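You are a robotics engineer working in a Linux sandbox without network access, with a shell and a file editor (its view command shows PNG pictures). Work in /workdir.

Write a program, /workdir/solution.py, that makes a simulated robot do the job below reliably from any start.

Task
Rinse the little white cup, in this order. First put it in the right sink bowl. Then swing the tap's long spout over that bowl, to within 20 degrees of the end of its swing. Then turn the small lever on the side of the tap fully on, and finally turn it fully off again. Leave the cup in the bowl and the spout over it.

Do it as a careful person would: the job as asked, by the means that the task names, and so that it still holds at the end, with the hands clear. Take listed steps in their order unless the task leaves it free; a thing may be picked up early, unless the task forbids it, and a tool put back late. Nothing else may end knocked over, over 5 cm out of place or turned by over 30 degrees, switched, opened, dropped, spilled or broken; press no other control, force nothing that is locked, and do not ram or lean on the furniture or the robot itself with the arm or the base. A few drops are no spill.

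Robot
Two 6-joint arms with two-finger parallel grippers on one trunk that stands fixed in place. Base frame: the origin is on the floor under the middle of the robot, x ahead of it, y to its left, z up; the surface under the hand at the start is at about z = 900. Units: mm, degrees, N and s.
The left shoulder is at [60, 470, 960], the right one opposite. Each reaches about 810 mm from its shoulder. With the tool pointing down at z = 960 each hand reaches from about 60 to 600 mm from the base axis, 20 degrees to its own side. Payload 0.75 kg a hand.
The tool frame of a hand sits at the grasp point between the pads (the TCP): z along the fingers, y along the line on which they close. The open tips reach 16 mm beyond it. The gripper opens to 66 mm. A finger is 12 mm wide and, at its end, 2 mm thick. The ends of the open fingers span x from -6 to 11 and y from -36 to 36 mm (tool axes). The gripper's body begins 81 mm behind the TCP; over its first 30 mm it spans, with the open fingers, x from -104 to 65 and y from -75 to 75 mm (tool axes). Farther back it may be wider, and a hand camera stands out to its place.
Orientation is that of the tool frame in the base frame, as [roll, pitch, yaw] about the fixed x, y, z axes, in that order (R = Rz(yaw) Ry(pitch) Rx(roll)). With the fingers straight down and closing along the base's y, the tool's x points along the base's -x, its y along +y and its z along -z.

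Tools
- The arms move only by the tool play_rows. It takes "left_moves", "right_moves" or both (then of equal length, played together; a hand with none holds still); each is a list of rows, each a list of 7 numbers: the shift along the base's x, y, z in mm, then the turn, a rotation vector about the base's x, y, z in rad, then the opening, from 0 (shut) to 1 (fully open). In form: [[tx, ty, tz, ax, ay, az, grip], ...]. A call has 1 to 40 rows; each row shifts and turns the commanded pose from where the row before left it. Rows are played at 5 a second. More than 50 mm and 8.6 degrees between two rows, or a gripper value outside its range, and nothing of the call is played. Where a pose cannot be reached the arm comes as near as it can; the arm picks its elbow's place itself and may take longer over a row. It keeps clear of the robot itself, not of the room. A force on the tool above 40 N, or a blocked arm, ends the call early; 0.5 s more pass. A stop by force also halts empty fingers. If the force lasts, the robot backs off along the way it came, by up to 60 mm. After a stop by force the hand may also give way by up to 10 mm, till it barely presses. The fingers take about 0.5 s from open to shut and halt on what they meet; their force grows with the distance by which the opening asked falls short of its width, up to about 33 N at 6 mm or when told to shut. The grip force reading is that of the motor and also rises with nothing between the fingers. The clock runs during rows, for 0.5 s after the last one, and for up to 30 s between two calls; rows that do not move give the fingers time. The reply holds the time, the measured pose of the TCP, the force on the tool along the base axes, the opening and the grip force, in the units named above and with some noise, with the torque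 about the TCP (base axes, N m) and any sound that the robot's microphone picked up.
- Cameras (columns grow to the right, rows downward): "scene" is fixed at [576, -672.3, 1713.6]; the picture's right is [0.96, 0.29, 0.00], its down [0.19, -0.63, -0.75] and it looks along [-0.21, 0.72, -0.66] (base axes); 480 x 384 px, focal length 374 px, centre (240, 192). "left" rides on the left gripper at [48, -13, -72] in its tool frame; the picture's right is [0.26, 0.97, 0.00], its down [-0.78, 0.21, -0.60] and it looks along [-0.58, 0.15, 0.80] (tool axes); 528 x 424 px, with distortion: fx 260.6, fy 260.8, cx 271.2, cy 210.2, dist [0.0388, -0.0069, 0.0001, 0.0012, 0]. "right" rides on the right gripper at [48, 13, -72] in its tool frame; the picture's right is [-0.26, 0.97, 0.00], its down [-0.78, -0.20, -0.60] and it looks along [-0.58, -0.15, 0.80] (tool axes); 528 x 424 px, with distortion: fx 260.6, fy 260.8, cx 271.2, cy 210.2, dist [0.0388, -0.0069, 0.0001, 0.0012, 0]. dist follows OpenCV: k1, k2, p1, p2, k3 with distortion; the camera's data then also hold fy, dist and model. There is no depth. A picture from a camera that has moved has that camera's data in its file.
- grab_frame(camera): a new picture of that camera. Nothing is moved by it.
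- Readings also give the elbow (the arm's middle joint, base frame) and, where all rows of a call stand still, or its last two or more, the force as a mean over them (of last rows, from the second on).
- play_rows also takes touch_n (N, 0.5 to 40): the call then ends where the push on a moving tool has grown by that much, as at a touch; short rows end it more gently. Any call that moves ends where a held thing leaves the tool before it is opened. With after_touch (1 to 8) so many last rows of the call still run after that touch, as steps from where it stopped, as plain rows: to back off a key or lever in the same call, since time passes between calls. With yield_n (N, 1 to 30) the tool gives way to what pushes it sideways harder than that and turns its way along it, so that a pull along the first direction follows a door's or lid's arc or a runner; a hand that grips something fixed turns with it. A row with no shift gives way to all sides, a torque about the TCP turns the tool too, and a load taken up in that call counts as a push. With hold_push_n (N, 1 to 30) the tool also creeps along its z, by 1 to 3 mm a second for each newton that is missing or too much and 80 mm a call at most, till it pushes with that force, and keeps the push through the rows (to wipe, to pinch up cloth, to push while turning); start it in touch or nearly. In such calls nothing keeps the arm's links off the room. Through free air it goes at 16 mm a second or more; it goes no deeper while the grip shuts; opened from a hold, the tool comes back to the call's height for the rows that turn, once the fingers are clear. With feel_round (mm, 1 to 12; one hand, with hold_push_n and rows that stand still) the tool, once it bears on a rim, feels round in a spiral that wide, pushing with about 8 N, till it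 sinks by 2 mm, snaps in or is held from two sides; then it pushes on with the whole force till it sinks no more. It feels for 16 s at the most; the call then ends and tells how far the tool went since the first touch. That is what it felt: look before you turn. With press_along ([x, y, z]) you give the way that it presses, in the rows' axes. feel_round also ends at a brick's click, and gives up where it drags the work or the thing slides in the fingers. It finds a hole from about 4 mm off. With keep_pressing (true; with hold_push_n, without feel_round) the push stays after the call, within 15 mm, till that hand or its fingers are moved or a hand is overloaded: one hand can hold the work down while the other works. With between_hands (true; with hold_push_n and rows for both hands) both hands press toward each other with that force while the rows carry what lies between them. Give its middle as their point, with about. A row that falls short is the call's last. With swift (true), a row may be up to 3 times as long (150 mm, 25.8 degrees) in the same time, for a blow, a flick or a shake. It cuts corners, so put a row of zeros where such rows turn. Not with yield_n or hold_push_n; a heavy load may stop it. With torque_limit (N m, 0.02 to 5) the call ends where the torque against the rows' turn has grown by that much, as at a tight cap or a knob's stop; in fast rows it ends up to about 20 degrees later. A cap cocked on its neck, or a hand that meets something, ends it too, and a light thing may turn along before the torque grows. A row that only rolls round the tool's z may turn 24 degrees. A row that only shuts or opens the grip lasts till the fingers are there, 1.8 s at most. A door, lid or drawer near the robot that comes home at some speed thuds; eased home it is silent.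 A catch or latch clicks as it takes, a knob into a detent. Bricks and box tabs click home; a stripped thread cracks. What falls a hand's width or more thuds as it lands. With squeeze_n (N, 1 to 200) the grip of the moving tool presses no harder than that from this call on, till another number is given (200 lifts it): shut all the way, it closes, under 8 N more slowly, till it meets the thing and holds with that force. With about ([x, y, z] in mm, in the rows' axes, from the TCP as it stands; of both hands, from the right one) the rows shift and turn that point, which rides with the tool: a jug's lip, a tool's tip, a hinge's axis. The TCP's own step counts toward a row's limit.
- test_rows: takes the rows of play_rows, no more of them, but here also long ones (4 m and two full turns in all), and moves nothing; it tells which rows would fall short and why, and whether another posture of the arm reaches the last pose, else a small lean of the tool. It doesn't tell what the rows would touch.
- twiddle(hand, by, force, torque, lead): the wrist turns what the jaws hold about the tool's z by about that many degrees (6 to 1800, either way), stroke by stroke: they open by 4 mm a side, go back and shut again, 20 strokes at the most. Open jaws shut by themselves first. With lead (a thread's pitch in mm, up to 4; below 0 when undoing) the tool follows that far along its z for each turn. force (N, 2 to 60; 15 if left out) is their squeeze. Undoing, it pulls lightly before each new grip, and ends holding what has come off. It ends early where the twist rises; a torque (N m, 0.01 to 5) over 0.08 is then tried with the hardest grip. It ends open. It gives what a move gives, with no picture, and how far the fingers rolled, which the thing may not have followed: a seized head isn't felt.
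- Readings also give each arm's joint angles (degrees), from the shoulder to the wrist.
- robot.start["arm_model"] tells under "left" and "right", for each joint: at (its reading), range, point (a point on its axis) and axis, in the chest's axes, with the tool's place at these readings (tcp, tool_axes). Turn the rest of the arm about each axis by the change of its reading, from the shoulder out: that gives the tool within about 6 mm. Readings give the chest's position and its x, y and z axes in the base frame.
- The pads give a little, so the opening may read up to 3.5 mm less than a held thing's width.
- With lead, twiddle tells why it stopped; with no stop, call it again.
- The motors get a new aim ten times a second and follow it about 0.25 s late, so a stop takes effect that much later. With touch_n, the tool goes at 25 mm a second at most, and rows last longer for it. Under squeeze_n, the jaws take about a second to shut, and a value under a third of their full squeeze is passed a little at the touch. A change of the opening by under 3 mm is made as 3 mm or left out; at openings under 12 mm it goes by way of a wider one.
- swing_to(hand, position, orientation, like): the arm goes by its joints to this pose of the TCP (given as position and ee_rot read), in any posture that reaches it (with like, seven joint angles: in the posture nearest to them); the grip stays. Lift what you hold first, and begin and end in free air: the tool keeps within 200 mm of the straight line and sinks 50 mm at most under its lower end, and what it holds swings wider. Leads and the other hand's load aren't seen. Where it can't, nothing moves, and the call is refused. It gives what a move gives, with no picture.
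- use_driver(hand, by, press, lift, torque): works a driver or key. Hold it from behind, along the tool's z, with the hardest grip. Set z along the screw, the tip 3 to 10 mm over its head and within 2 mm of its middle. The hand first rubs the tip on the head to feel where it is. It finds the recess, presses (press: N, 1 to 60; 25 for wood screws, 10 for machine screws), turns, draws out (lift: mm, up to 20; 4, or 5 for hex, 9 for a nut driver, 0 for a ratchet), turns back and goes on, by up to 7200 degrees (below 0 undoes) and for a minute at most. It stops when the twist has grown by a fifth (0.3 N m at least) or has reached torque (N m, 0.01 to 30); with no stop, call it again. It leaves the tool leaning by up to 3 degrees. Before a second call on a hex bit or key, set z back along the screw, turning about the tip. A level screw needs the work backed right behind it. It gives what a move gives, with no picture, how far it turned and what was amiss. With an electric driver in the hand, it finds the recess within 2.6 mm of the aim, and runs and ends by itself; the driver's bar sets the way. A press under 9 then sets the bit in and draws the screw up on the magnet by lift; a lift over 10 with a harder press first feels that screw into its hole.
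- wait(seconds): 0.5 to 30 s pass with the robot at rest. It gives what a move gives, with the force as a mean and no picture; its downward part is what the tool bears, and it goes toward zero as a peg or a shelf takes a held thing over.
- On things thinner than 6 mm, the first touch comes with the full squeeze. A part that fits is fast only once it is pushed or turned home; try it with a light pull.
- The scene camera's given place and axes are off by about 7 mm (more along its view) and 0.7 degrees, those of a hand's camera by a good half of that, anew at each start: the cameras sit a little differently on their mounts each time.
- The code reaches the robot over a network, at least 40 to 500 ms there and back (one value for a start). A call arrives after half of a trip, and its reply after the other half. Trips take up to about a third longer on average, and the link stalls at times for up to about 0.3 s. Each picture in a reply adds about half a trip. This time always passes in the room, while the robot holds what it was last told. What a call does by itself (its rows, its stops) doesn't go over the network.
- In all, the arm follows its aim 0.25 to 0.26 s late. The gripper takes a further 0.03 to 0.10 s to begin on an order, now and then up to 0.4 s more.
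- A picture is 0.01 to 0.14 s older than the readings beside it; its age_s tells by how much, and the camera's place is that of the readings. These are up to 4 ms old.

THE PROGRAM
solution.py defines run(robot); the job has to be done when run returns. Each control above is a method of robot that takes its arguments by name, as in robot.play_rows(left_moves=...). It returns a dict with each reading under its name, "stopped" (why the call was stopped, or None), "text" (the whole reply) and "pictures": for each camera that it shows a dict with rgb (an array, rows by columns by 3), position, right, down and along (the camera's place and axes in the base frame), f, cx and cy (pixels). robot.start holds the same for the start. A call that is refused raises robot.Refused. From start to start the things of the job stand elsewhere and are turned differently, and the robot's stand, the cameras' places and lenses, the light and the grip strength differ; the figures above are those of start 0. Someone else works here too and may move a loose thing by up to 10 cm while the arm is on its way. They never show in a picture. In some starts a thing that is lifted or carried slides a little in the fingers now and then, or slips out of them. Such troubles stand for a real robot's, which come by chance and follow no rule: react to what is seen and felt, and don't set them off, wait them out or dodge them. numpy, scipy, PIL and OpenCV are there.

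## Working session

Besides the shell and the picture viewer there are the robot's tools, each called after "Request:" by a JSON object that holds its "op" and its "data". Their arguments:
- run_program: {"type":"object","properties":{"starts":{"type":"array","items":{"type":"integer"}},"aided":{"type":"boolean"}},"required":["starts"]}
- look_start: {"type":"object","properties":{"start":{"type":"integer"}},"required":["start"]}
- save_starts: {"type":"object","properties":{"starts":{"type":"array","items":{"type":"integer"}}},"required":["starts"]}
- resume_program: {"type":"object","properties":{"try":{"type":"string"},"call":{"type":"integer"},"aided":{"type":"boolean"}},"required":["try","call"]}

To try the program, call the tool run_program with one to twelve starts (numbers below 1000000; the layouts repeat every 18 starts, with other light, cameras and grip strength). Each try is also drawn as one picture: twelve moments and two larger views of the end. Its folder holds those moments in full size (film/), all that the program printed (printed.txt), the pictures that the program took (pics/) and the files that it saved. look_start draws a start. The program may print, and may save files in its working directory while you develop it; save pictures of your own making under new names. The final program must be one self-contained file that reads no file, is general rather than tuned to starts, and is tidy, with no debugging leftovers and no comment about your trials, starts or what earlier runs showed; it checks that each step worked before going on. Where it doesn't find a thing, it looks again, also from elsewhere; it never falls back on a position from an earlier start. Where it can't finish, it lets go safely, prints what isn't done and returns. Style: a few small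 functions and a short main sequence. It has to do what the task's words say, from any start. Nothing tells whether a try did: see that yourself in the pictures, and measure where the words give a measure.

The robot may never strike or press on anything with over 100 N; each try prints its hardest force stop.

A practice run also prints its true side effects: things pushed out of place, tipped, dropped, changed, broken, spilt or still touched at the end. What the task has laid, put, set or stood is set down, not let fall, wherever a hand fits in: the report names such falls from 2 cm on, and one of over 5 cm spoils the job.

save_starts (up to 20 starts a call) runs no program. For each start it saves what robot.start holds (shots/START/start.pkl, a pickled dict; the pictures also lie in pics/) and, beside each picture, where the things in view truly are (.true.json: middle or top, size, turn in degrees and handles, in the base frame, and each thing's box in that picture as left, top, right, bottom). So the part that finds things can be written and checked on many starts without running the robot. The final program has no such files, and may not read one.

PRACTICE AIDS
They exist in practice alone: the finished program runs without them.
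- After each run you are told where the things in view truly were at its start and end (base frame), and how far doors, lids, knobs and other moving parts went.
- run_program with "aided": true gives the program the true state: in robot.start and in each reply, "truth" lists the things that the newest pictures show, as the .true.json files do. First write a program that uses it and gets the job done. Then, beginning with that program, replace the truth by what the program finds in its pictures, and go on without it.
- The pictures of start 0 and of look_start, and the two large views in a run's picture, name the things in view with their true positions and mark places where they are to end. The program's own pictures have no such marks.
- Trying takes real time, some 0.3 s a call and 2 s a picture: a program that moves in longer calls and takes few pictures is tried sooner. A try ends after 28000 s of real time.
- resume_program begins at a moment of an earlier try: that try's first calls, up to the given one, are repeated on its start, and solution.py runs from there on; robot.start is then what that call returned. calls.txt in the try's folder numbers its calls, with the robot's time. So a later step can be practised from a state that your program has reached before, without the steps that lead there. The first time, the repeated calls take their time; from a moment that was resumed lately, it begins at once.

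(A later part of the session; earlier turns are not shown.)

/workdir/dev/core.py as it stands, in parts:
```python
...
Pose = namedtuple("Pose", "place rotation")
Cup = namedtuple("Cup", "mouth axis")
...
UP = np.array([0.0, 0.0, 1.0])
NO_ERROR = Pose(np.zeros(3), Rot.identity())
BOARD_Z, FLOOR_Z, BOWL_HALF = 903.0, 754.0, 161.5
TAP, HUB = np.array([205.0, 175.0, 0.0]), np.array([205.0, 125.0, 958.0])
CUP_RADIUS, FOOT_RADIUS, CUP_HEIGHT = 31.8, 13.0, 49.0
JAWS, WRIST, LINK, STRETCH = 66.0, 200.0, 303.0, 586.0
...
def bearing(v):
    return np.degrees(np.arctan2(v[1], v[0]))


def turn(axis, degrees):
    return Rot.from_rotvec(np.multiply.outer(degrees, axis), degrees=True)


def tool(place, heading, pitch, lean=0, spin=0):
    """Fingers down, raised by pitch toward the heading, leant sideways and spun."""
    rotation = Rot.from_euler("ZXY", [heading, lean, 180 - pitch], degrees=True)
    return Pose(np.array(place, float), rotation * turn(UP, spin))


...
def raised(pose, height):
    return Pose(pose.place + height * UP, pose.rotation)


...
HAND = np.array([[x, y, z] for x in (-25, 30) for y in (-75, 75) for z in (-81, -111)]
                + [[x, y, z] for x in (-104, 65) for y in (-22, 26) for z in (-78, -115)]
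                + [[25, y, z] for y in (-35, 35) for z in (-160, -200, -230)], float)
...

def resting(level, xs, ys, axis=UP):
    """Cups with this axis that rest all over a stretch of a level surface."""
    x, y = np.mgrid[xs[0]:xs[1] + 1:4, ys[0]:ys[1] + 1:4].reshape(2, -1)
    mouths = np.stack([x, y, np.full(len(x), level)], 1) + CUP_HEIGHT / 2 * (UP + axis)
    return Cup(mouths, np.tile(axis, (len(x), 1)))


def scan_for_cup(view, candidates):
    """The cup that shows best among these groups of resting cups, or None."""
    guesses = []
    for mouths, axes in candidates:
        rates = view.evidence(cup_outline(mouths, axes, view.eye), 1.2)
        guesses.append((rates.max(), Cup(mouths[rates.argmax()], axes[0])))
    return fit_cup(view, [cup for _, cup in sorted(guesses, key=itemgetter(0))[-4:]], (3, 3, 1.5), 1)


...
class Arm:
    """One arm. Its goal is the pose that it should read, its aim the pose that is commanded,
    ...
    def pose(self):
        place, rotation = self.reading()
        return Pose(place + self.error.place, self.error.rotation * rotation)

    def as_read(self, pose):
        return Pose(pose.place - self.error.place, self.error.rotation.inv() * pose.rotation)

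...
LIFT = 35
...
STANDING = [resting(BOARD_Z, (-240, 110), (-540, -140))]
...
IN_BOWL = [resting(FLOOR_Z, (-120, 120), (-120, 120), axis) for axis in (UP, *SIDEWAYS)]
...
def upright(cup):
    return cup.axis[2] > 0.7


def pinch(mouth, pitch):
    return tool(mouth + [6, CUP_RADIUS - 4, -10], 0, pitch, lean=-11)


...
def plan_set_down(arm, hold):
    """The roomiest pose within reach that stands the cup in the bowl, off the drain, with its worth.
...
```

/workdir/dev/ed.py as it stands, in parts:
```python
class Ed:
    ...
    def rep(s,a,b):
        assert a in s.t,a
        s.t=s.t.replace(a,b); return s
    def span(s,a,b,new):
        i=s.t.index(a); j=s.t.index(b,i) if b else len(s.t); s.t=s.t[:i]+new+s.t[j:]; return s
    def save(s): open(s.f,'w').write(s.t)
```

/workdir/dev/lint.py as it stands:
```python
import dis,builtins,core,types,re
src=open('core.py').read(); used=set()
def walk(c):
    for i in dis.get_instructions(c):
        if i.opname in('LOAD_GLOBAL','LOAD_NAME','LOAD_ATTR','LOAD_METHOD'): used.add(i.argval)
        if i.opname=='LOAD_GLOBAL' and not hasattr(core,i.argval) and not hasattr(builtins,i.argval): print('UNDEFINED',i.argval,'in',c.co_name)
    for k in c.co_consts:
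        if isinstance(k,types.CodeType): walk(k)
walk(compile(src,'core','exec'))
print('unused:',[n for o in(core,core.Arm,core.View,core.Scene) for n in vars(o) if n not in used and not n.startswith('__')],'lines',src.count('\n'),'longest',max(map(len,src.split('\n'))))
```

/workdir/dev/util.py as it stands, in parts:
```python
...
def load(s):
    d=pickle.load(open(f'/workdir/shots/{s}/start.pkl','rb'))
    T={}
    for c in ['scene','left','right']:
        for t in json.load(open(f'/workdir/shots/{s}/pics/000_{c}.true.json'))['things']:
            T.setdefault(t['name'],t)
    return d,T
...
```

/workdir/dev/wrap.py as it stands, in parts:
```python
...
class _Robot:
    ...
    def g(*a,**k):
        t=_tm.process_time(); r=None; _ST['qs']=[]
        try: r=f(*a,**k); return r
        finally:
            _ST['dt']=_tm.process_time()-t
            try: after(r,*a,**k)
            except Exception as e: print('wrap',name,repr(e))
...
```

```bash
cd /workdir/dev && cat -n core.py | sed -n 380,730p; cat wrap.py; cat cuponly.py; cat ed.py; cat p q
```

```text
   380	
   381	    def play(self, aims, **options):
   382	        rows = [self.scene.rotation.inv().apply(motion(a, b)).ravel().tolist() + [self.opening / JAWS]
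   383	                for a, b in zip([self.aim] + aims, aims + aims[-1:])]
   384	        self.aim = aims[-1]
   385	        for i in range(0, len(rows), 40):
   386	            self.call(self.robot.play_rows, **{f"{self.side}_moves": rows[i:i + 40]}, **options)
   387	
   388	    def call(self, control, **arguments):
   389	        try:
   390	            self.reply = control(**arguments)
   391	            stopped = self.reply["stopped"] or "out of reach" in self.reply["text"]
   392	        except self.robot.Refused:
   393	            stopped = True
   394	        if stopped:
   395	            self.goal, self.drag = self.reading(), np.zeros(3)
   396	            self.aim = self.lead(self.goal)
   397	            raise Trouble(f"the {self.side} hand was stopped on its way")
   398	
   399	    def go(self, *poses, step=30):
   400	        aims = [self.aim]
   401	        for pose in poses:
   402	            for goal in between(self.goal, self.as_read(pose), step):
   403	                aims += between(aims[-1], self.lead(goal), 48)
   404	        self.play(aims[1:])
   405	
   406	    def reach(self, pose, step=30):
   407	        """Go to a pose and take out what the soft joints leave over."""
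   408	        trim = np.zeros(3)
   409	        for _ in range(3):
   410	            self.go(Pose(pose.place + trim, pose.rotation), step=step)
   411	            miss = pose.place - self.pose().place
   412	            if not 3 < norm(miss) < 25:
   413	                break
   414	            trim += 0.8 * miss
   415	        if norm(miss) > 10:
   416	            raise Trouble(f"the {self.side} hand did not get to its place")
   417	
   418	    def swing(self, pose):
   419	        self.aim, to_base = self.lead(self.as_read(pose)), self.scene.rotation.inv()
   420	        self.call(self.robot.swing_to, hand=self.side, like=self.read("joint angles"),
   421	                  position=to_base.apply(self.aim.place - self.scene.shift).tolist(),
   422	                  orientation=(to_base * self.aim.rotation).as_euler("xyz", degrees=True).tolist())
   423	
   424	    def jaws(self, opening, **options):
   425	        self.opening = opening
   426	        self.play([self.aim] * 2, **options)
   427	        return self.read("gripper_width")
   428	
   429	    def grab(self):
   430	        view = View(self.robot.grab_frame(camera=self.side)["pictures"][self.side])
   431	        view.move(self.scene.rotation, self.scene.shift)
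   432	        view.move(self.error.rotation, self.error.place + self.pose().rotation.apply(self.mount),
   433	                  self.reading().place)
   434	        return view
   435	
   436	    def look(self):
   437	        view, (place, rotation) = self.grab(), self.pose()
   438	        for hull in finger_hulls(self.read("gripper_width")):
   439	            view.hide(place + rotation.apply(hull))
   440	        return view
   441	
   442	    def calibrate(self):
   443	        """Find from the open fingers' outline how the camera sits on its mount, then locate the hand."""
   444	        self.error, self.mount = NO_ERROR, np.zeros(3)
   445	        view, (place, rotation) = self.grab(), self.pose()
   446	        view.move(rotation.inv(), -place, place)
   447	        outline, eye = finger_outline(self.read("gripper_width")), view.eye
   448	        align(view, outline, (4, 3, 4, 0.2, 0.2, 0.2), eye)
   449	        if view.quality(outline) > 0.55:
   450	            self.mount = view.eye - eye
   451	        self.locate()
   452	
   453	    def locate(self, part=None, angle=None):
   454	        """Find from the sink, and from a part of the tap, where the hand truly is; return the view."""
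   455	        view, place = self.look(), self.pose().place
   456	        outline = sink_outline(view.eye)
   457	        if part:
   458	            outline = np.vstack([outline, part.outline(angle, view.eye)])
   459	        outline = outline[unit(outline[:, 0] - view.eye) @ view.axes.apply(UP) > 0.5]
   460	        rotation, shift = align(view, outline, (8, 8, 8, 3, 3, 3), view.eye, 10)
   461	        if view.quality(outline) < 0.3:
   462	            raise Trouble(f"the {self.side} hand's camera did not find the sink")
   463	        self.error = Pose(self.error.place + rotation.apply(place) + shift - place, rotation * self.error.rotation)
   464	        return view
   465	
   466	    def views_from(self, lookouts):
   467	        """The view from one lookout after another, leaving out those that are of no use."""
   468	        for lookout in lookouts:
   469	            try:
   470	                self.swing(lookout)
   471	                yield self.locate()
   472	            except Trouble as trouble:
   473	                print(f"Looking from elsewhere: {trouble}.")
   474	
   475	
   476	# ---------------------------------------------------------------- the cup
   477	
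   478	LIFT = 35
   479	SIDEWAYS = turn(UP, np.arange(0, 360, 15)).apply([0.968, 0, 0.25])
   480	STANDING = [resting(BOARD_Z, (-240, 110), (-540, -140))]
   481	FALLEN = [resting(BOARD_Z, (-210, 30), (-440, -175), axis) for axis in SIDEWAYS]
   482	IN_BOWL = [resting(FLOOR_Z, (-120, 120), (-120, 120), axis) for axis in (UP, *SIDEWAYS)]
   483	OVER_BOARD = [tool([-215, -320, 1110], 20, 15), tool([-130, -290, 1150], 30, 0), tool([-200, -240, 1130], 50, 0)]
   484	OVER_BOWL = [tool([-85, -100, 1010], 55, 10), tool([-125, -150, 1100], 55, 0)]
   485	
   486	
   487	def find_cup(arm, lookouts, candidates):
   488	    for view in arm.views_from(lookouts):
   489	        cup = scan_for_cup(view, candidates)
   490	        if cup:
   491	            return cup
   492	    return None
   493	
   494	
   495	def upright(cup):
   496	    return cup.axis[2] > 0.7
   497	
   498	
   499	def pinch(mouth, pitch):
   500	    return tool(mouth + [6, CUP_RADIUS - 4, -10], 0, pitch, lean=-11)
   501	
   502	
   503	def cup_grasp(arm, cup, pitch):
   504	    """The pose that takes an upright cup by the wall on its left, or a fallen one round its waist."""
   505	    if upright(cup):
   506	        return pinch(cup.mouth, pitch)
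   507	    ahead = bearing(cup.mouth - arm.shoulder)
   508	    twist = np.clip(bearing(turn(UP, -ahead).apply(cup.axis)), -162, 162)
   509	    return tool(cup.mouth - CUP_HEIGHT / 2 * cup.axis, ahead + twist, -8)
   510	
   511	
   512	def bowl_clearance(points):
   513	    half = np.interp(points[..., 2] - FLOOR_Z, [0, 11, 36, 149], [100, 125, 146, BOWL_HALF])
   514	    return np.maximum(half - norm(points[..., :2], 5, axis=-1), points[..., 2] - BOARD_Z)
   515	
   516	
   517	def plan_set_down(arm, hold):
   518	    """The roomiest pose within reach that stands the cup in the bowl, off the drain, with its worth.
   519	    The hold is the hand's pose from the upright cup's mouth."""
   520	    mouths = resting(FLOOR_Z, (-60, 60), (-60, 60)).mouth
   521	    plans = []
   522	    for swivel in turn(UP, np.arange(0, 121, 5)):
   523	        poses = Pose(mouths + swivel.apply(hold.place), swivel * hold.rotation)
   524	        spare = STRETCH - norm(arm.wrist(arm.as_read(poses)), axis=1)
   525	        room = bowl_clearance(poses.place[:, None] + poses.rotation.apply(HAND)).min(1)
   526	        worth = np.minimum(room, 14 + 2 * spare) - 0.15 * abs(norm(mouths[:, :2], axis=1) - 50)
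   527	        plans.append((worth.max(), Pose(poses.place[worth.argmax()], poses.rotation)))
   528	    return max(plans, key=itemgetter(0))
   529	
   530	
   531	def survey_bowl(arm):
   532	    """Try the way to the bowl with an empty hand; return the best pitch and the hand's error there."""
   533	    def worth(pitch):
   534	        return plan_set_down(arm, pinch(np.zeros(3), pitch))[0] - 0.4 * pitch
   535	
   536	    pitches = range(25, 51, 5)
   537	    arm.go(raised(plan_set_down(arm, pinch(np.zeros(3), max(pitches, key=worth)))[1], 200))
   538	    arm.locate()
   539	    return max(pitches, key=worth), arm.error
   540	
   541	
   542	def holding(arm):
   543	    return arm.opening == 0 and arm.read("gripper_width") > 2
   544	
   545	
   546	def let_go(arm):
   547	    if arm.opening == 0:
   548	        arm.jaws(min(arm.read("gripper_width") + 26, JAWS))
   549	
   550	
   551	def pick_up(arm, cup, pitch):
   552	    """Come down on the cup, looking at each stage, and grip it; return the cup as it is held."""
   553	    if upright(cup):
   554	        arm.opening = 40
   555	    else:
   556	        arm.swing(raised(cup_grasp(arm, cup, pitch), 140))
   557	    for back, height, step in ((85, 32, 30), (10, 32, 20), (0, 0, 10)):
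   558	        arm.reach(raised(backed(cup_grasp(arm, cup, pitch), back), height), step)
   559	        cup = fit_cup(arm.look(), [cup], [3 + (back + height) / 15] * 3, 1.5)
   560	        if not cup:
   561	            raise Trouble("the cup was no longer where it had been seen")
   562	    arm.jaws(0)
   563	    cup = holding(arm) and fit_cup(arm.look(), [cup], (3, 3, 2), 3)
   564	    if not cup:
   565	        raise Trouble("the fingers did not get the cup")
   566	    return cup
   567	
   568	
   569	def carry(arm, cup, *poses, step):
   570	    """Move with the cup in the hand; return where it is then seen."""
   571	    before = arm.pose()
   572	    held = before.rotation.inv().apply([cup.mouth - before.place, cup.axis])
   573	    arm.go(*poses, step=step)
   574	    if not holding(arm):
   575	        raise Trouble("the cup slipped out of the fingers")
   576	    view, (place, rotation) = arm.look(), arm.pose()
   577	    guess = Cup(place + rotation.apply(held[0]), rotation.apply(held[1]))
   578	    cup = fit_cup(view, [guess], (2, 2, 3), 4) or fit_cup(view, [guess], (6, 6, 8), 12)
   579	    if not cup:
   580	        raise Trouble("the cup was not seen in the hand")
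   581	    return cup
   582	
   583	
   584	def lower_into_bowl(arm, cup, bowl_error):
   585	    """Lift the held cup, take it to the bowl and bring it down on the floor; return it as it stands."""
   586	    cup = carry(arm, cup, raised(arm.pose(), LIFT), step=15)
   587	    offset = arm.pose().place - cup.mouth
   588	    hold = Pose(offset, arm.pose().rotation) if upright(cup) else tool(-CUP_HEIGHT / 2 * UP, 0, 40)
   589	    arm.error = bowl_error
   590	    cup = Cup(arm.pose().place - offset, cup.axis)
   591	    low = plan_set_down(arm, hold)[1]
   592	    cup = carry(arm, cup, raised(low, BOARD_Z - FLOOR_Z + LIFT), raised(low, 25), step=22)
   593	    foot = cup.mouth - CUP_HEIGHT * cup.axis
   594	    arm.reach(raised(arm.pose(), FLOOR_Z - foot[2] + FOOT_RADIUS * norm(cup.axis[:2])), step=8)
   595	    return Cup(np.append(foot[:2], FLOOR_Z + CUP_HEIGHT), UP)
   596	
   597	
   598	def above_board(pose, height):
   599	    return raised(pose, max(BOARD_Z + height - pose.place[2], 0))
   600	
   601	
   602	def move_cup(arm, lookouts, widely):
   603	    """Bring the cup from the draining board into the bowl; if the way is blocked, put it back.
   604	    Searched for widely, it may also have fallen over or be in the bowl already."""
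   605	    pitch, bowl_error = survey_bowl(arm)
   606	    cup = find_cup(arm, lookouts, STANDING + FALLEN if widely else STANDING)
   607	    if not cup:
   608	        if widely and find_cup(arm, OVER_BOWL, IN_BOWL):
   609	            return
   610	        raise Trouble("the cup was not found")
   611	    cup = pick_up(arm, cup, pitch)
   612	    taken, board_error = arm.pose(), arm.error
   613	    try:
   614	        cup = lower_into_bowl(arm, cup, bowl_error)
   615	    except Trouble:
   616	        arm.error = board_error
   617	        if holding(arm):
   618	            arm.go(above_board(arm.pose(), CUP_HEIGHT + LIFT), raised(taken, LIFT), taken, step=15)
   619	        raise
   620	    let_go(arm)
   621	    arm.go(raised(arm.pose(), 38), step=12)
   622	    if not fit_cup(arm.look(), [cup], (4, 4, 4), 2):
   623	        raise Trouble("the cup was not seen standing where it was let go")
   624	
   625	
   626	def put_cup_in_bowl(arm):
   627	    for lookouts, widely in zip(permutations(OVER_BOARD), cycle([False, True])):
   628	        try:
   629	            arm.swing(OVER_BOARD[0] if widely else OVER_BOWL[1])
   630	            arm.jaws(JAWS)
   631	            arm.calibrate()
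   632	            return move_cup(arm, lookouts, widely)
   633	        except Trouble as trouble:
   634	            print(f"Looking again: {trouble}.")
   635	        finally:
   636	            let_go(arm)
   637	            arm.go(above_board(arm.pose(), 120), step=20)
   638	    raise Trouble("no attempt worked")
   639	
   640	
   641	# ---------------------------------------------------------------- the tap
   642	
   643	RIGHT_OF_TAP, LEFT_OF_TAP = tool([-20, -110, 1070], 65, 60), tool([-20, 320, 1165], -62, 85, spin=-90)
   644	
   645	
   646	def part_angle(arm, watchers, part):
   647	    """The angle at which a part of the tap shows best to the hand and the watchers together."""
   648	    angles = np.arange(part.swing[0] - 6, part.swing[1] + 6.1, 0.5)
   649	    for near in arm.views_from([LEFT_OF_TAP, raised(LEFT_OF_TAP, -60), backed(LEFT_OF_TAP, 60)]):
   650	        views, rates = [near] + [watcher.look() for watcher in watchers], 0
   651	        for view in views:
   652	            outlines = np.array([part.outline(angle, view.eye) for angle in angles])
   653	            rates += np.max([view.evidence(outlines + lift * UP, 0.7) for lift in part.lifts], 0)
   654	        angle = angles[rates.argmax()]
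   655	        if any(view.quality(part.outline(angle, view.eye) + lift * UP) > 0.3 for view in views for lift in part.lifts):
   656	            return float(np.clip(angle, *part.swing))
   657	    raise Trouble(f"the {part.name} was not seen")
   658	
   659	
   660	def stroke(arm, part, start, end):
   661	    """Take a part of the tap at one angle and lead it to another."""
   662	    arm.swing(backed(part.grasp(start), 170))
   663	    arm.locate(part, start)
   664	    arm.go(backed(part.grasp(start), 80))
   665	    arm.locate(part, start)
   666	    arm.opening = part.opening
   667	    arm.reach(backed(part.grasp(start), 50), 15)
   668	    arm.reach(part.grasp(start), 12)
   669	    if arm.jaws(0, squeeze_n=8) < 3:
   670	        raise Trouble(f"the fingers missed the {part.name}")
   671	    arm.go(*map(part.grasp, np.linspace(start, end, 16)))
   672	
   673	
   674	def work(arm, watchers, part, end, beyond):
   675	    """Turn a part of the tap till it is seen at this end of its swing. The hand goes so many degrees
   676	    beyond that end in the first stroke, and a little farther in each further one."""
   677	    angle = part_angle(arm, watchers, part)
   678	    for extra in (beyond, 3, 5, 7, 9):
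   679	        if abs(angle - end) <= part.slack:
   680	            return
   681	        try:
   682	            stroke(arm, part, angle, end + np.sign(end - angle) * extra)
   683	        except Trouble as trouble:
   684	            print(f"Looking again: {trouble}.")
   685	        arm.jaws(part.opening)
   686	        arm.go(backed(arm.pose(), 150), step=20)
   687	        arm.jaws(JAWS)
   688	        angle = part_angle(arm, watchers, part)
   689	    if abs(angle - end) > part.slack:
   690	        raise Trouble(f"the {part.name} stands at {angle:.0f} degrees, not at {end}")
   691	
   692	
   693	def swing_spout(arm, scene, helper):
   694	    """Post the other hand where its camera shows the tap, then swing the spout over the right bowl."""
   695	    helper.go(RIGHT_OF_TAP)
   696	    helper.locate()
   697	    arm.calibrate()
   698	    work(arm, (scene, helper), SPOUT, 50, 1)
   699	
   700	
   701	def done(what, step, *arguments):
   702	    try:
   703	        step(*arguments)
   704	    except Trouble as trouble:
   705	        print(f"Not done: {what}; {trouble}.")
   706	        return False
   707	    return True
   708	
   709	
   710	def rinse(robot):
   711	    scene = Scene(robot)
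   712	    left, right = Arm(robot, "left", scene), Arm(robot, "right", scene)
   713	    if (done("the cup, the spout and the lever", put_cup_in_bowl, right)
   714	            and done("the spout and the lever", swing_spout, left, scene, right)):
   715	        done("turning the tap fully on", work, left, (scene, right), LEVER, 50, -2.5)
   716	        done("turning the tap fully off", work, left, (scene, right), LEVER, 0, 5)
   717	        done("leaving the spout over the bowl", work, left, (scene, right), SPOUT, 50, 1)
   718	    for arm in (left, right):
   719	        done(f"taking the {arm.side} hand back", arm.swing, arm.home)
   720	
   721	
   722	def run(robot):
   723	    done("the whole job", rinse, robot)


# ======== development wrapper ========
import pickle as _pk, time as _tm, traceback as _tb
np.set_printoptions(suppress=True, precision=1, linewidth=200)
_LOG=[]; _ST={}
def _f(x):
    if isinstance(x,Rot): return 'R'+str(x.as_rotvec(degrees=True).round(1))
    if isinstance(x,(tuple,list)): return '('+' '.join(_f(y) for y in x)+')'
    if isinstance(x,np.ndarray): return np.array2string(x,precision=2) if abs(x).max()<=1 else str(np.round(x).astype(int))
    if isinstance(x,(float,np.floating)): return f'{x:.2f}'
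    return str(x)[:60]
class _Robot:
    def __init__(s,r): s.r=r; s.start=r.start; s.Refused=r.Refused; s.n=0
    def __getattr__(s,name):
        def call(**kw):
            s.n+=1
            r=getattr(s.r,name)(**kw)
            tr=''
            for t in r.get('truth') or []:
                if t['name']=='sink right': _ST['o']=np.array(t['top'])*[1,1,0]
            for t in r.get('truth') or []:
                v={'kahawa cup':lambda:f"cup{_f(np.array(t['centre'])-_ST.get('o',0))}t{t['tilt']}",'sink swivel spout':lambda:f"sp{t['now']}",'sink tap lever':lambda:f"lv{t['now']}",'tea glass':lambda:f"gl{_f(np.array(t['centre'])-_ST.get('o',0))}"}.get(t['name'])
                if v and _ST.get(t['name'])!=v(): _ST[t['name']]=v(); tr+=' T:'+v()
            if name=='grab_frame':
                _ST['pic']=r['pictures'][kw['camera']]; _ST['n']=s.n
                if tr: print(f'   #{s.n} pic',kw['camera'],tr)
            else: _ST['tr']=_ST.get('tr','')+tr; _ST['n']=s.n
            return r
        return call
def _wrap(owner,name,after):
    f=owner[name] if isinstance(owner,dict) else getattr(owner,name)
    def g(*a,**k):
        t=_tm.process_time(); r=None; _ST['qs']=[]
        try: r=f(*a,**k); return r
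        finally:
            _ST['dt']=_tm.process_time()-t
            try: after(r,*a,**k)
            except Exception as e: print('wrap',name,repr(e))
    if isinstance(owner,dict): owner[name]=g
    else: setattr(owner,name,g)
_MV=[]
def _moved(r,s,*a,**k):
    _MV.append(dict(n=_ST['n'],side=s.side,aim=tuple(s.aim),goal=tuple(s.goal),read=tuple(s.reading()),drag=s.drag,shoulder=s.shoulder,J=s.read('joint angles'),F=s.read('contact_force'),w=s.read('gripper_width'),stopped=s.reply['stopped'],text=s.reply['text']))
    p,R=s.reading(); snd=[l for l in s.reply['text'].split('\n') if 'sound' in l or 'heard' in l or 'short' in l]
    print(f"   #{_ST['n']} {s.side[0]} t{s.reply['time']:.0f} {_f(s.pose()[0])} e{np.round(p-s.goal[0]).astype(int)} s{norm(s.wrist(s.reading())):.0f} F{norm(s.read('contact_force')):.0f} w{s.read('gripper_width'):.0f} g{s.read('grip_force'):.0f} J{np.round(s.read('joint angles')).astype(int)[4:]}",s.reply['stopped'] or '',*snd,_ST.pop('tr',''))
def _viewed(v,s,*a,**k):
    v.n=_ST['n']; _ST['arm']=s; _LOG.append(dict(n=v.n,cam=getattr(s,'side','scene'),pic=_ST['pic'],view=v,eye0=v.eye,axes0=v.axes,reply={k:x for k,x in getattr(s,'reply',{}).items() if k not in('pictures','text')},pose=tuple(s.pose()) if hasattr(s,'pose') else None,fits=[],truth={k:x for k,x in _ST.items() if k.startswith(('kah','sink','tea'))}))
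def _note(v,x):
    for e in _LOG:
        if e['view'] is v: e['fits'].append(x)
def _cup(r,v,g,*a):
    p,R=_ST['arm'].pose(); g=g[-1]
    print(f'cup #{v.n}',_f(r) if r else 'NONE near '+_f(g.mouth),'q',_f(_ST['q']),'held '+_f(R.inv().apply(r[0]-p))+_f(R.inv().apply(r[1])) if r and norm(r[0]-p)<50 else ''); _note(v,('cup',*(r or g),bool(r)))
def _ang(r,arm,ws,j):
    print('ANGLE',j.name,_ST['n'],r,_f(_ST['qs'][-3:])); [e['fits'].append((j.name,r)) for e in _LOG[-len(ws)-1:]]
_wrap(Arm,'call',_moved); _wrap(Arm,'grab',_viewed); _wrap(Scene,'grab',_viewed)
_q=View.quality
def _quality(s,o): q=_q(s,o); _ST['q']=q; _ST['qs'].append(q); return q
View.quality=_quality
_wrap(Scene,'__init__',lambda r,s,*a:(print('sink',-s.rotation.inv().apply(s.shift),_f(s.rotation),'q',_f(_ST['q']),'dt',_f(_ST['dt'])),_LOG[-1]['fits'].append(('sink',))))
_wrap(Arm,'calibrate',lambda r,s,*a:(print('mount',s.side,s.mount),_LOG[-2]['fits'].append(('mount',))))
_wrap(Arm,'locate',lambda r,s,*a,**k:(print(f"locate #{_ST['n']}",_f(s.error),'q',_f(_ST['q']),'' if r else 'FAILED'),_LOG[-1]['fits'].extend([('sink',)]+([(a[0].name,a[1])] if a else []))))
_wrap(globals(),'fit_cup',_cup)
_wrap(globals(),'part_angle',_ang)
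_wrap(globals(),'survey_bowl',lambda r,*a:print('pitch',r[0]))
_run=run
def run(robot):
    try: _run(_Robot(robot))
    except Exception: print(_tb.format_exc())
    for e in _LOG:
        v=e.pop('view'); e['eye'],e['axes'],e['free']=v.eye,v.axes,v.edges[...,2].astype('uint8')
    _pk.dump(_LOG,open('log.pkl','wb')); _pk.dump(_MV,open('moves.pkl','wb'))
    print('\n'.join([' '*60]*45))

def _run(robot):
    scene=Scene(robot); put_cup_in_bowl(Arm(robot,'right',scene)); scene.look()
class Ed:
    def __init__(s,f): s.f='/workdir/dev/'+f; s.t=open(s.f).read()
    def rep(s,a,b):
        assert a in s.t,a
        s.t=s.t.replace(a,b); return s
    def span(s,a,b,new):
        i=s.t.index(a); j=s.t.index(b,i) if b else len(s.t); s.t=s.t[:i]+new+s.t[j:]; return s
    def save(s): open(s.f,'w').write(s.t)
#!/bin/bash
# p RUN [START]
for x in $(ls -d /workdir/runs/$(printf %03d $1)_start${2:-*}); do echo "== $x"; grep -v '^ *$' $x/printed.txt | sed -E 's/ +/ /g; s/\[ /[/g; s/ \]/]/g' | cut -c1-${W:-170}; done
#!/usr/bin/env python3
import sys,glob,re
for r in sys.argv[1:]:
  for d in sorted(glob.glob(f'/workdir/runs/{int(r):03d}_start*')):
    L=[re.sub(' +',' ',l).strip() for l in open(d+'/printed.txt') if l.strip()]
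    print('==',d.split('/')[-1],*[re.sub(r'mount (.)\w+ ',r'\1',l) for l in L if l.startswith('mount')],*[l for l in L if l.startswith('pitch')])
    q=lambda l:re.search(r' q -?0?\.?(\d+)',l).group(1)
    print(' loc',*[q(l) for l in L if l.startswith('locate')],'| cup',*[('n' if 'NONE' in l else '')+q(l) for l in L if l.startswith('cup')])
    print(' ',*[l[6].upper()+re.sub(r'0\.(\d\d)',r'\1',l.split(' ',3)[3]) for l in L if l.startswith('ANGLE')])
    for l in L:
        if re.search('stopped in|sound|Looking|Error|Trouble|FAILED|short|Not done',l): print('   ',l[:150])
```

```bash
cd /workdir/dev && ./p 25 67 | head -60; ls; ls /workdir/shots | head -60
```

```text
== /workdir/runs/025_start67
sink [534. 126.6 -0.] R[0. 0. 0.6] q 0.58 dt 2.53
 #2 r t5 [-170 -209 1099] e[1 0 -1] s598 F31 w66 g0 J[0 115 -2] 
 #3 r t6 [-170 -209 1099] e[1 1 -1] s598 F29 w66 g0 J[0 115 -2] 
locate #5 ([-5 16 5] R[0.7 2.8 1.3]) q 0.54 
mount right [7.2 -1.2 -5.9]
 #6 r t10 [-31 -53 986] e[-1 -2 -7] s587 F14 w66 g0 J[-12 52 -2] 
locate #7 ([1 16 1] R[0.3 3. -1.2]) q 0.51 
pitch 40
 #8 r t14 [-214 -318 1107] e[1 2 -3] s462 F15 w66 g0 J[-10 81 31] 
locate #9 ([-10 15 4] R[1.2 3.8 -0.2]) q 0.56 
cup #9 ([-50 -242 952] [0.01 -0.01 1.]) q 0.47 
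 #10 r t18 [-102 -201 1037] e[-4 1 -1] s527 F21 w40 g0 J[-44 74 64] 
 #11 r t19 [-98 -201 1038] e[-3 1 -1] s528 F20 w40 g0 J[-45 74 64] 
cup #12 ([-56 -235 961] [0.04 -0.03 1.]) q 0.61 
 #13 r t21 [-58 -206 987] e[-2 0 -3] s527 F20 w40 g0 J[-45 67 65] 
 #14 r t22 [-56 -205 990] e[-1 0 -3] s529 F20 w40 g0 J[-45 67 65] 
cup #15 NONE near [-56 -235 961] q 0.16 
Looking again: the cup was no longer where it had been seen.
 #16 r t24 [-55 -203 1016] e[1 1 -7] s541 F9 w40 g0 J[-44 71 61] 
 #17 r t25 [-213 -318 1108] e[2 2 -2] s466 F15 w40 g0 J[-12 82 32] 
 #18 r t26 [-214 -319 1107] e[1 1 -3] s466 F15 w66 g0 J[-12 82 32] 
locate #20 ([-10 13 1] R[1.3 3.6 -0.2]) q 0.57 
mount right [7.1 -1. -6.3]
 #21 r t32 [-38 -54 988] e[0 -3 -5] s586 F29 w66 g0 J[-8 51 -10] 
locate #22 ([-2 15 1] R[0.5 2.5 -1.2]) q 0.52 
pitch 40
 #23 r t35 [-214 -318 1108] e[1 2 -2] s466 F16 w66 g0 J[-10 82 30] 
locate #24 ([-10 16 4] R[1.2 3.9 -0.1]) q 0.58 
cup #24 ([41 -219 953] [0.01 -0. 1.]) q 0.42 
 #25 r t42 [-12 -183 1037] e[-1 -1 -2] s585 F31 w40 g0 J[-41 78 51] 
 #26 r t43 [-11 -182 1038] e[0 0 -2] s586 F32 w40 g0 J[-41 78 51] 
 #27 r t44 [-11 -182 1038] e[0 0 -3] s586 F29 w40 g0 J[-41 78 51] 
cup #28 ([40 -212 960] [0.03 -0.03 1.]) q 0.63 
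 #29 r t46 [31 -193 987] e[0 0 -3] s588 F30 w40 g0 J[-41 73 50] 
 #30 r t47 [32 -193 984] e[1 0 -8] s587 F14 w40 g0 J[-41 72 51] 
 #31 r t49 [29 -193 983] e[0 0 -13] s587 F6 w40 g0 J[-41 72 50] 
Looking again: the right hand did not get to its place.
 #32 r t50 [22 -202 1016] e[2 1 -7] s587 F10 w40 g0 J[-40 76 48] 
 #33 r t51 [-160 -198 1093] e[3 1 -7] s596 F8 w40 g0 J[-4 112 -4] 
 #34 r t53 [-162 -198 1095] e[2 1 -5] s596 F19 w66 g0 J[-4 112 -4] 
locate #36 ([-3 20 5] R[0.7 3.2 0.8]) q 0.55 
mount right [7.2 -1.3 -5.9]
 #37 r t57 [-32 -47 987] e[-1 -4 -6] s586 F7 w66 g0 J[-8 51 -9] 
locate #38 ([-1 16 1] R[0.5 2.6 -1.2]) q 0.52 
pitch 40
 #39 r t60 [-131 -290 1144] e[2 3 -6] s587 F9 w66 g0 J[-3 115 10] 
locate #40 ([-7 20 3] R[0.7 2.5 1.4]) q 0.51 
cup #40 ([47 -215 951] [0.01 -0. 1.]) q 0.48 
 #41 r t65 [-10 -184 1034] e[-1 1 -3] s588 F29 w40 g0 J[-40 80 50] 
 #42 r t66 [-8 -184 1036] e[0 1 -3] s588 F14 w40 g0 J[-40 80 50] 
 #43 r t67 [-8 -184 1036] e[0 1 -5] s588 F20 w40 g0 J[-40 80 50] 
Looking again: the right hand did not get to its place.
 #44 r t68 [-9 -185 1027] e[0 0 -9] s586 F36 w40 g0 J[-40 80 51] 
 #45 r t70 [-213 -318 1108] e[2 2 -2] s467 F15 w40 g0 J[-10 83 32] 
 #46 r t71 [-214 -319 1107] e[1 1 -3] s466 F15 w66 g0 J[-10 83 32] 
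locate #48 ([-10 14 2] R[1.3 3.8 -0.1]) q 0.60 
mount right [7.2 -1.3 -6.]
 #49 r t76 [-37 -50 989] e[0 -1 -4] s587 F31 w66 g0 J[-8 51 -10] 
locate #50 ([-8 16 3] R[0.2 2.6 -2.1]) q 0.52 
F.pkl
F2.pkl
F3.pkl
V.pkl
V2.pkl
V3.pkl
a.png
b.png
base.py
core.py
core0.py
core1.py
core_v17.py
core_v19.py
cuponly.py
dropped.py
e1.py
e2.py
e3.py
e4.py
e5.py
e6.py
e7.py
ed.py
fingers.py
kin.py
lint.py
m0.png
m1.png
m2.png
p
q
show.py
t1.py
t10.py
t11.py
t12.py
t13.py
t14.py
t15.py
t16.py
t17.py
t18.py
t19.py
t2.py
t20.py
t21.py
t22.py
t23.py
t24.py
t25.py
t26.py
t27.py
t28.py
t29.py
t3.py
t30.py
t31.py
t32.py
t33.py
t34.py
t35.py
t36.py
t37.py
t4.py
t5.py
t5l.py
t6.py
t7.py
t8.py
t9.py
tab.py
taponly.py
tipped.py
util.py
vis0.py
wrap.py
0
1
10
11
12
13
14
15
16
17
18
19
2
3
4
5
6
7
8
9
```

```bash
cd /workdir && python - <<'E'
import json,glob
for n in range(18):
    fs=glob.glob(f'shots/{n}/pics/*scene.true.json') or glob.glob(f'shots/{n}/*scene*.true.json')
    if not fs: print(n,'none'); continue
    t=json.load(open(fs[0]))
    th=t if isinstance(t,list) else t.get('things',t)
    if n==13:
        for x in th: print({k:v for k,v in x.items() if k!='box'})
    d={x['name']:x for x in th}
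    o=d['sink right']['top']
    f=lambda k:[round(a-b) for a,b in zip(d[k].get('centre',d[k].get('top'))[:2],o[:2])] if k in d else None
    print(n,'sink',o[:2],'cup',f('kahawa cup'),'glass',f('tea glass'))
E
```

```text
0 sink [490.0, 55.0] cup [-118, -246] glass [-48, -335]
1 sink [540.0, 55.0] cup [-168, -214] glass [-150, -367]
2 sink [490.0, 55.0] cup [-71, -230] glass [26, -335]
3 sink [490.0, 55.0] cup [-102, -222] glass [-150, -390]
4 sink [490.0, 55.0] cup [-47, -214] glass [27, -335]
5 sink [540.0, 55.0] cup [-89, -237] glass [-150, -462]
6 sink [490.0, 55.0] cup [-69, -226] glass [45, -335]
7 sink [490.0, 55.0] cup [-98, -241] glass [-45, -335]
8 sink [490.0, 55.0] cup [-80, -330] glass [-150, -441]
9 sink [540.0, 55.0] cup [-95, -275] glass [-7, -335]
10 sink [490.0, 55.0] cup [-59, -266] glass [-150, -406]
11 sink [490.0, 55.0] cup [-148, -227] glass [-150, -431]
12 sink [490.0, 55.0] cup [-96, -233] glass [-56, -335]
{'name': 'kahawa cup', 'centre': [488.0, -137.0, 927.0], 'size': [64.0, 64.0, 49.0], 'yaw': -125.0, 'tilt': 0, 'foot_top_z': [903.0, 952.0]}
{'name': 'sink right', 'top': [540.0, 105.0, 754.0], 'size': [199.0, 199.0], 'yaw': -90.0}
{'name': 'sink swivel spout', 'centre': [680.0, 291.0, 1136.0], 'handles': [[627.0, 301.0, 1179.0]], 'moves': 'turns', 'axis': [0.0, 0.0, 1.0], 'pivot': [745.0, 280.0, 993.0], 'now': -10.0, 'shut_open': [-50.0, 50.0]}
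{'name': 'sink tap lever', 'centre': [745.0, 231.0, 969.0], 'handles': [[745.0, 230.0, 1028.0]], 'moves': 'turns', 'axis': [0.0, -1.0, 0.0], 'pivot': [745.0, 230.0, 958.0], 'now': 0.0, 'shut_open': [0.0, 50.0]}
{'name': 'microwave door', 'centre': [429.0, -545.0, 1021.0], 'handles': [[314.0, -608.0, 1020.0]], 'moves': 'turns', 'axis': [0.0, 0.0, -1.0], 'pivot': [535.0, -426.0, 900.0], 'now': 0.0, 'shut_open': [0.0, 100.0]}
{'name': 'microwave power', 'centre': [281.0, -671.0, 1040.0], 'handles': [[277.0, -667.0, 1040.0]], 'moves': 'turns', 'axis': [0.72, -0.69, 0.0], 'pivot': [289.0, -678.0, 1040.0], 'now': 100.0, 'shut_open': [0.0, 100.0]}
{'name': 'microwave timer', 'centre': [281.0, -671.0, 965.0], 'handles': [[277.0, -667.0, 965.0]], 'moves': 'turns', 'axis': [0.72, -0.69, 0.0], 'pivot': [289.0, -678.0, 965.0], 'now': 0.0, 'shut_open': [0.0, 180.0]}
{'name': 'microwave', 'centre': [507.0, -673.0, 1017.0], 'size': [400.0, 307.0, 235.0], 'yaw': -134.0, 'tilt': 0, 'foot_top_z': [900.0, 1135.0]}
{'name': 'tea glass', 'centre': [577.0, -230.0, 943.0], 'size': [58.0, 55.0, 80.0], 'yaw': -90.0, 'tilt': 0, 'foot_top_z': [903.0, 983.0]}
{'name': 'sandwich maker plug', 'centre': [290.0, 833.0, 921.0], 'size': [36.0, 40.0, 43.0], 'yaw': 142.0, 'tilt': 8, 'foot_top_z': [897.0, 945.0]}
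13 sink [540.0, 105.0] cup [-52, -242] glass [37, -335]
14 sink [490.0, 55.0] cup [-168, -297] glass [-85, -335]
15 sink [540.0, 55.0] cup [-19, -311] glass [-150, -399]
16 sink [490.0, 55.0] cup [-67, -351] glass [-150, -456]
17 sink [490.0, 55.0] cup [-74, -242] glass [-117, -335]
```

```bash
cd /workdir/dev && cp core.py core_v25.py && python - <<'E'
from ed import Ed
e=Ed('core.py')
e.rep("BOARD_Z, FLOOR_Z, BOWL_HALF = 903.0, 754.0, 161.5","BOARD_Z, FLOOR_Z, BOWL_HALF, RACK_X = 903.0, 754.0, 161.5, 91.0")
e.span("def resting(","def scan_for_cup",'''def resting(level, xs, ys, axis=UP):
    """Cups with this axis that rest all over a stretch of the board or of the bowl's floor."""
    spots = np.mgrid[xs[0]:xs[1] + 1:4, ys[0]:ys[1] + 1:4, level:level + 1].reshape(3, -1).T
    spots = spots[(norm(spots[:, :2], 5, axis=1) < BOWL_HALF) == (level < BOARD_Z)]
    return Cup(spots + CUP_HEIGHT / 2 * (UP + axis), np.tile(axis, (len(spots), 1)))


''')
e.span("def pinch(","def bowl_clearance",'''def pinch(mouth, pitch, heading=0):
    return tool(mouth + turn(UP, heading).apply([6, CUP_RADIUS - 4, -10]), heading, pitch, lean=-11)


def strain(arm, pose):
    """How far a pose on the board comes too near the end of the arm's reach or the dish rack."""
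    stretch = norm(arm.wrist(arm.as_read(raised(pose, LIFT))))
    front = (pose.place + pose.rotation.apply(HAND))[:, 0].max()
    return max(stretch + 12 - STRETCH, 0) + max(front + 12 - RACK_X, 0)


def cup_grasp(arm, cup, pitch):
    """The pose that takes an upright cup by the wall on its left, or a fallen one round its waist."""
    if upright(cup):
        poses = [pinch(cup.mouth, more, heading) for more in range(pitch, 51, 2) for heading in range(0, 46, 3)]
        return min(poses, key=lambda pose: strain(arm, pose))
    ahead = bearing(cup.mouth - arm.shoulder)
    twist = np.clip(bearing(turn(UP, -ahead).apply(cup.axis)), -162, 162)
    return tool(cup.mouth - CUP_HEIGHT / 2 * cup.axis, ahead + twist, -8)


''')
e.rep("np.arange(0, 121, 5)","np.arange(-30, 121, 5)")
e.save()
E
python lint.py
cat > t38.py <<'E'
from core import *
import time
class A:
    wrist=Arm.wrist; as_read=Arm.as_read
    error=NO_ERROR
for name,s in (('A',(490,55)),('B',(540,55)),('C',(540,105)),('C+',(550,125))):
    a=A(); a.shoulder=np.array([60-s[0],-470-s[1],960.])
    pitch=max(range(25,51,5),key=lambda p:plan_set_down(a,pinch(np.zeros(3),p))[0]-0.4*p)
    print(name,pitch,[round(plan_set_down(a,pinch(np.zeros(3),p))[0]) for p in range(25,51,5)])
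    for c in ((-168,-214),(-50,-214),(-50,-180),(0,-180),(20,-220),(42,-218),(58,-200),(58,-300),(-19,-311),(58,-420)):
        cup=Cup(np.array([*c,952.]),UP); t=time.time(); g=cup_grasp(a,cup,pitch); t=time.time()-t
        h,l,p=g.rotation.as_euler('ZXY',degrees=True)
        print('  ',c,round(h),round(180-p),'strain',round(strain(a,g)),'worth',round(plan_set_down(a,Pose(g.place-cup.mouth,g.rotation))[0]),round(t,2))
print(len(STANDING[0].mouth),STANDING[0].mouth.min(0),STANDING[0].mouth.max(0), len(IN_BOWL[0].mouth))
E
python t38.py
```

```text
unused: ['run'] lines 731 longest 119
A 30 [39, 42, 43, 40, 37, 34]
   (-168, -214) 0 30 strain 0 worth 42 0.01
   (-50, -214) 0 30 strain 0 worth 42 0.01
   (-50, -180) 0 30 strain 0 worth 42 0.01
   (0, -180) 0 30 strain 0 worth 42 0.01
   (20, -220) 0 30 strain 0 worth 42 0.01
   (42, -218) 30 30 strain 0 worth 42 0.01
   (58, -200) 45 30 strain 0 worth 42 0.01
   (58, -300) 45 30 strain 0 worth 42 0.01
   (-19, -311) 0 30 strain 0 worth 42 0.01
   (58, -420) 45 30 strain 0 worth 42 0.01
B 35 [21, 25, 28, 29, 25, 19]
   (-168, -214) 0 35 strain 0 worth 28 0.01
   (-50, -214) 0 35 strain 0 worth 28 0.01
   (-50, -180) 0 35 strain 0 worth 28 0.01
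   (0, -180) 3 35 strain 0 worth 29 0.01
   (20, -220) 0 35 strain 0 worth 28 0.01
   (42, -218) 18 35 strain 0 worth 29 0.01
   (58, -200) 36 35 strain 0 worth 28 0.01
   (58, -300) 36 35 strain 0 worth 28 0.01
   (-19, -311) 0 35 strain 0 worth 28 0.01
   (58, -420) 36 35 strain 0 worth 28 0.01
C 40 [-1, 5, 7, 12, 10, 5]
   (-168, -214) 0 40 strain 0 worth 12 0.01
   (-50, -214) 0 40 strain 0 worth 12 0.01
   (-50, -180) 0 40 strain 0 worth 12 0.01
   (0, -180) 15 40 strain 0 worth 12 0.01
   (20, -220) 6 40 strain 0 worth 11 0.01
   (42, -218) 15 40 strain 0 worth 12 0.01
   (58, -200) 27 40 strain 0 worth 13 0.01
   (58, -300) 24 40 strain 0 worth 13 0.01
   (-19, -311) 0 40 strain 0 worth 12 0.01
   (58, -420) 24 40 strain 0 worth 13 0.01
C+ 45 [-15, -10, -4, 0, 3, -3]
   (-168, -214) 0 45 strain 0 worth 3 0.0
   (-50, -214) 0 45 strain 0 worth 3 0.0
   (-50, -180) 3 45 strain 0 worth 3 0.0
   (0, -180) 18 45 strain 0 worth 3 0.0
   (20, -220) 9 45 strain 0 worth 3 0.0
   (42, -218) 18 45 strain 0 worth 3 0.0
   (58, -200) 30 45 strain 0 worth 3 0.0
   (58, -300) 9 45 strain 0 worth 3 0.0
   (-19, -311) 0 45 strain 0 worth 3 0.0
   (58, -420) 9 45 strain 0 worth 3 0.0
8547 [-240. -540.  952.] [ 108. -140.  952.] 3721
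```

```bash
cd /workdir/dev && python - <<'E'
from ed import Ed
e=Ed('core.py')
e.rep("poses = [pinch(cup.mouth, more, heading) for more in range(pitch, 51, 2) for heading in range(0, 46, 3)]","poses = [pinch(cup.mouth, min(pitch + heading / 2, 45), heading) for heading in range(0, 41, 2)]")
e.rep("pitches = range(25, 51, 5)","pitches = range(25, 46, 5)")
e.save()
E
python lint.py; python t38.py | grep -v ' 0 [34][05] strain 0'; cat core.py wrap.py > ../solution.py
```

```text
unused: ['run'] lines 731 longest 119
A 30 [39, 42, 43, 40, 37, 34]
   (42, -218) 14 37 strain 0 worth 44 0.0
   (58, -200) 22 41 strain 0 worth 38 0.0
   (58, -300) 22 41 strain 0 worth 38 0.0
   (58, -420) 22 41 strain 0 worth 38 0.0
B 35 [21, 25, 28, 29, 25, 19]
   (0, -180) 2 36 strain 0 worth 27 0.0
   (42, -218) 6 38 strain 0 worth 27 0.0
   (58, -200) 16 43 strain 0 worth 26 0.0
   (58, -300) 16 43 strain 0 worth 26 0.0
   (58, -420) 16 43 strain 0 worth 26 0.0
C 40 [-1, 5, 7, 12, 10, 5]
   (0, -180) 8 44 strain 0 worth 9 0.0
   (20, -220) 4 42 strain 0 worth 13 0.0
   (42, -218) 8 44 strain 0 worth 9 0.0
   (58, -200) 18 45 strain 0 worth 10 0.0
   (58, -300) 10 45 strain 0 worth 10 0.0
   (58, -420) 10 45 strain 0 worth 10 0.0
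C+ 45 [-15, -10, -4, 0, 3, -3]
   (-50, -180) 4 45 strain 0 worth 3 0.0
   (0, -180) 16 45 strain 0 worth 3 0.0
   (20, -220) 8 45 strain 0 worth 3 0.0
   (42, -218) 16 45 strain 0 worth 3 0.0
   (58, -200) 30 45 strain 0 worth 3 0.0
   (58, -300) 8 45 strain 0 worth 3 0.0
   (58, -420) 8 45 strain 0 worth 3 0.0
8547 [-240. -540.  952.] [ 108. -140.  952.] 3721
```

Request:
{"op": "run_program", "data": {"starts": [67], "aided": true}}

```text
start 67: the program ran to its end; ended at 141 s after 99 calls; force stops 0; side effects: none; picture: runs/026_start67/film.png
truly, at the start (base frame, mm): kahawa cup middle [488.0, -137.0, 927.0], turned -125.0 degrees; sink right top [540.0, 105.0, 754.0], turned -90.0 degrees; sink swivel spout middle [680.0, 291.0, 1136.0], turned to -10.0 degrees (shut -50.0, open 50.0); sink tap lever middle [745.0, 231.0, 969.0], turned to 0.0 degrees (shut 0.0, open 50.0); microwave door middle [429.0, -545.0, 1021.0], turned to 0.0 degrees (shut 0.0, open 100.0); microwave power middle [281.0, -671.0, 1040.0], turned to 100.0 degrees (shut 0.0, open 100.0); microwave timer middle [281.0, -671.0, 965.0], turned to 0.0 degrees (shut 0.0, open 180.0); microwave middle [507.0, -673.0, 1017.0], turned -134.0 degrees; tea glass middle [577.0, -230.0, 943.0], turned -90.0 degrees; sandwich maker plug middle [290.0, 833.0, 921.0], turned 142.0 degrees
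truly, at the end (base frame, mm): kahawa cup middle [543.0, 43.0, 778.0], turned -69.0 degrees; sink right top [540.0, 105.0, 754.0], turned -90.0 degrees; sink swivel spout middle [701.0, 232.0, 1136.0], turned to 47.4 degrees (shut -50.0, open 50.0); sink tap lever middle [745.0, 231.0, 969.0], turned to -0.0 degrees (shut 0.0, open 50.0); microwave door middle [429.0, -545.0, 1021.0], turned to 0.0 degrees (shut 0.0, open 100.0); microwave power middle [281.0, -671.0, 1040.0], turned to 100.0 degrees (shut 0.0, open 100.0); microwave timer middle [281.0, -671.0, 965.0], turned to 0.0 degrees (shut 0.0, open 180.0); microwave middle [507.0, -673.0, 1017.0], turned -134.0 degrees; tea glass middle [577.0, -230.0, 943.0], turned -90.0 degrees
truly, parts that move: sink swivel spout turns from -50 (shut) to 50 (open) degrees: -10 at the start, -10 to 47.4 on the way, 47.4 at the end; sink tap lever turns from 0 (shut) to 50 (open) degrees: 0 at the start, 0 to 50 on the way, -0 at the end; microwave door turns from 0 (shut) to 100 (open) degrees: 0 at the start, 0 to 0 on the way, 0 at the end; microwave power turns from 0 (shut) to 100 (open) degrees: 100 at the start, 100 to 100 on the way, 100 at the end; microwave timer turns from 0 (shut) to 180 (open) degrees: 0 at the start, 0 to 0 on the way, 0 at the end
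```

```bash
cd /workdir/dev && ./p 26 67 | sed -n 9,50p
```

```text
locate #7 ([0 20 -1] R[0.3 2.7 -1.6]) q 0.51 
pitch 40
 #8 r t13 [-214 -318 1108] e[1 2 -2] s462 F15 w66 g0 J[-10 82 29] 
locate #9 ([-11 15 3] R[1.2 3.6 -0.2]) q 0.56 
cup #9 ([-50 -243 952] [0.01 -0.01 1.]) q 0.47 
 #10 r t17 [-103 -202 1037] e[-4 0 -1] s525 F21 w40 g0 J[-44 74 64] 
 #11 r t18 [-98 -201 1038] e[-3 1 -1] s529 F21 w40 g0 J[-44 74 64] 
cup #12 ([-56 -235 960] [0.04 -0.03 1.]) q 0.61 
 #13 r t20 [-59 -206 986] e[-2 0 -3] s528 F19 w40 g0 J[-45 67 65] 
 #14 r t21 [-56 -205 989] e[-1 0 -3] s530 F21 w40 g0 J[-45 67 65] 
cup #15 ([-57 -236 959] [0.01 -0.01 1.]) q 0.64 held [24 -24 27][-0.64 -0.21 -0.74]
 #16 r t23 [-54 -209 945] e[-3 -1 -4] s515 F7 w40 g0 J[-48 62 70] T:cup[-53 -242 928]t2
 #17 r t24 [-50 -207 950] e[-2 0 -3] s520 F21 w40 g0 J[-47 63 69] T:cup[-52 -242 927]t0
cup #18 ([-56 -237 957] [0.04 -0.03 1.]) q 0.59 held [3 -31 -5][-0.65 -0.23 -0.73]
 #19 r t26 [-49 -207 950] e[-1 0 -2] s520 F9 w7 g28 J[-47 63 69] T:cup[-47 -236 928]t4
cup #20 ([-52 -230 958] [-0. 0.01 1.]) q 0.59 held [1 -23 -4][-0.63 -0.18 -0.76]
 #21 r t28 [-50 -207 977] e[-1 0 -8] s529 F9 w7 g27 J[-45 66 64] T:cup[-48 -235 954]t3
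cup #22 ([-54 -229 984] [-0.01 -0. 1.]) q 0.62 held [1 -23 -4][-0.61 -0.2 -0.76]
 #23 r t33 [-11 -36 817] e[-1 -5 -4] s582 F28 w7 g29 J[-20 36 8] T:cup[4 -61 800]t2
 #24 pic right T:cup[4 -61 801]t2
cup #24 ([5 -53 823] [0.03 -0.01 1.]) q 0.55 held [1 -24 -3][-0.61 -0.23 -0.75]
 #25 r t35 [-12 -38 794] e[-1 -2 -2] s582 F9 w7 g28 J[-21 34 10] T:cup[3 -63 779]t2
 #26 r t36 [-13 -39 791] e[-1 -3 -6] s582 F14 w33 g0 J[-21 34 9] T:cup[4 -62 779]t0
 #27 r t38 [-13 -41 820] e[0 -3 -9] s581 F29 w33 g0 J[-19 37 7] T:cup[3 -62 778]t0
cup #28 ([3 -54 803] [0.02 0. 1.]) q 0.49 held [13 -16 16][-0.6 -0.22 -0.77]
 #29 r t41 [-32 -66 1017] e[1 3 -6] s590 F9 w33 g0 J[-13 60 -1] 
 #30 r t43 [-21 -109 1064] e[-1 1 -6] s530 F26 w33 g0 J[42 34 -53] 
locate #31 ([1 15 2] R[2.1 1.5 -0.7]) q 0.59 
locate #33 ([-2 25 -1] R[-0.2 -0.5 3.3]) q 0.65 
mount left [-1.1 -4.9 -5.3]
 #34 l t48 [-22 318 1163] e[-2 -2 -2] s460 F6 w66 g0 J[85 85 -11] 
locate #35 ([3 21 0] R[-1.3 3. -0.5]) q 0.62 
ANGLE spout 37 -11.0 (0.11 0.19 0.37)
 #38 l t50 [-37 344 1177] e[0 -1 -5] s423 F16 w66 g0 J[90 80 -17] 
locate #39 ([1 23 0] R[-2.2 2.6 -0.7]) q 0.63 
 #40 l t53 [12 271 1173] e[-1 1 -6] s442 F11 w66 g0 J[93 66 -17] 
locate #41 ([-2 25 0] R[-2.7 2.5 -0.9]) q 0.59 
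 #42 l t55 [29 246 1174] e[-1 0 -4] s456 F13 w66 g0 J[93 62 -16] 
 #43 l t56 [30 246 1177] e[-1 1 -3] s458 F16 w66 g0 J[93 62 -15] 
 #44 l t58 [57 206 1172] e[-1 2 -4] s477 F18 w66 g0 J[93 56 -14] 
 #45 l t59 [58 204 1177] e[0 2 -3] s480 F18 w66 g0 J[93 56 -14] 
 #46 l t63 [59 203 1175] e[0 1 -5] s481 F18 w20 g5 J[93 56 -13] 
```

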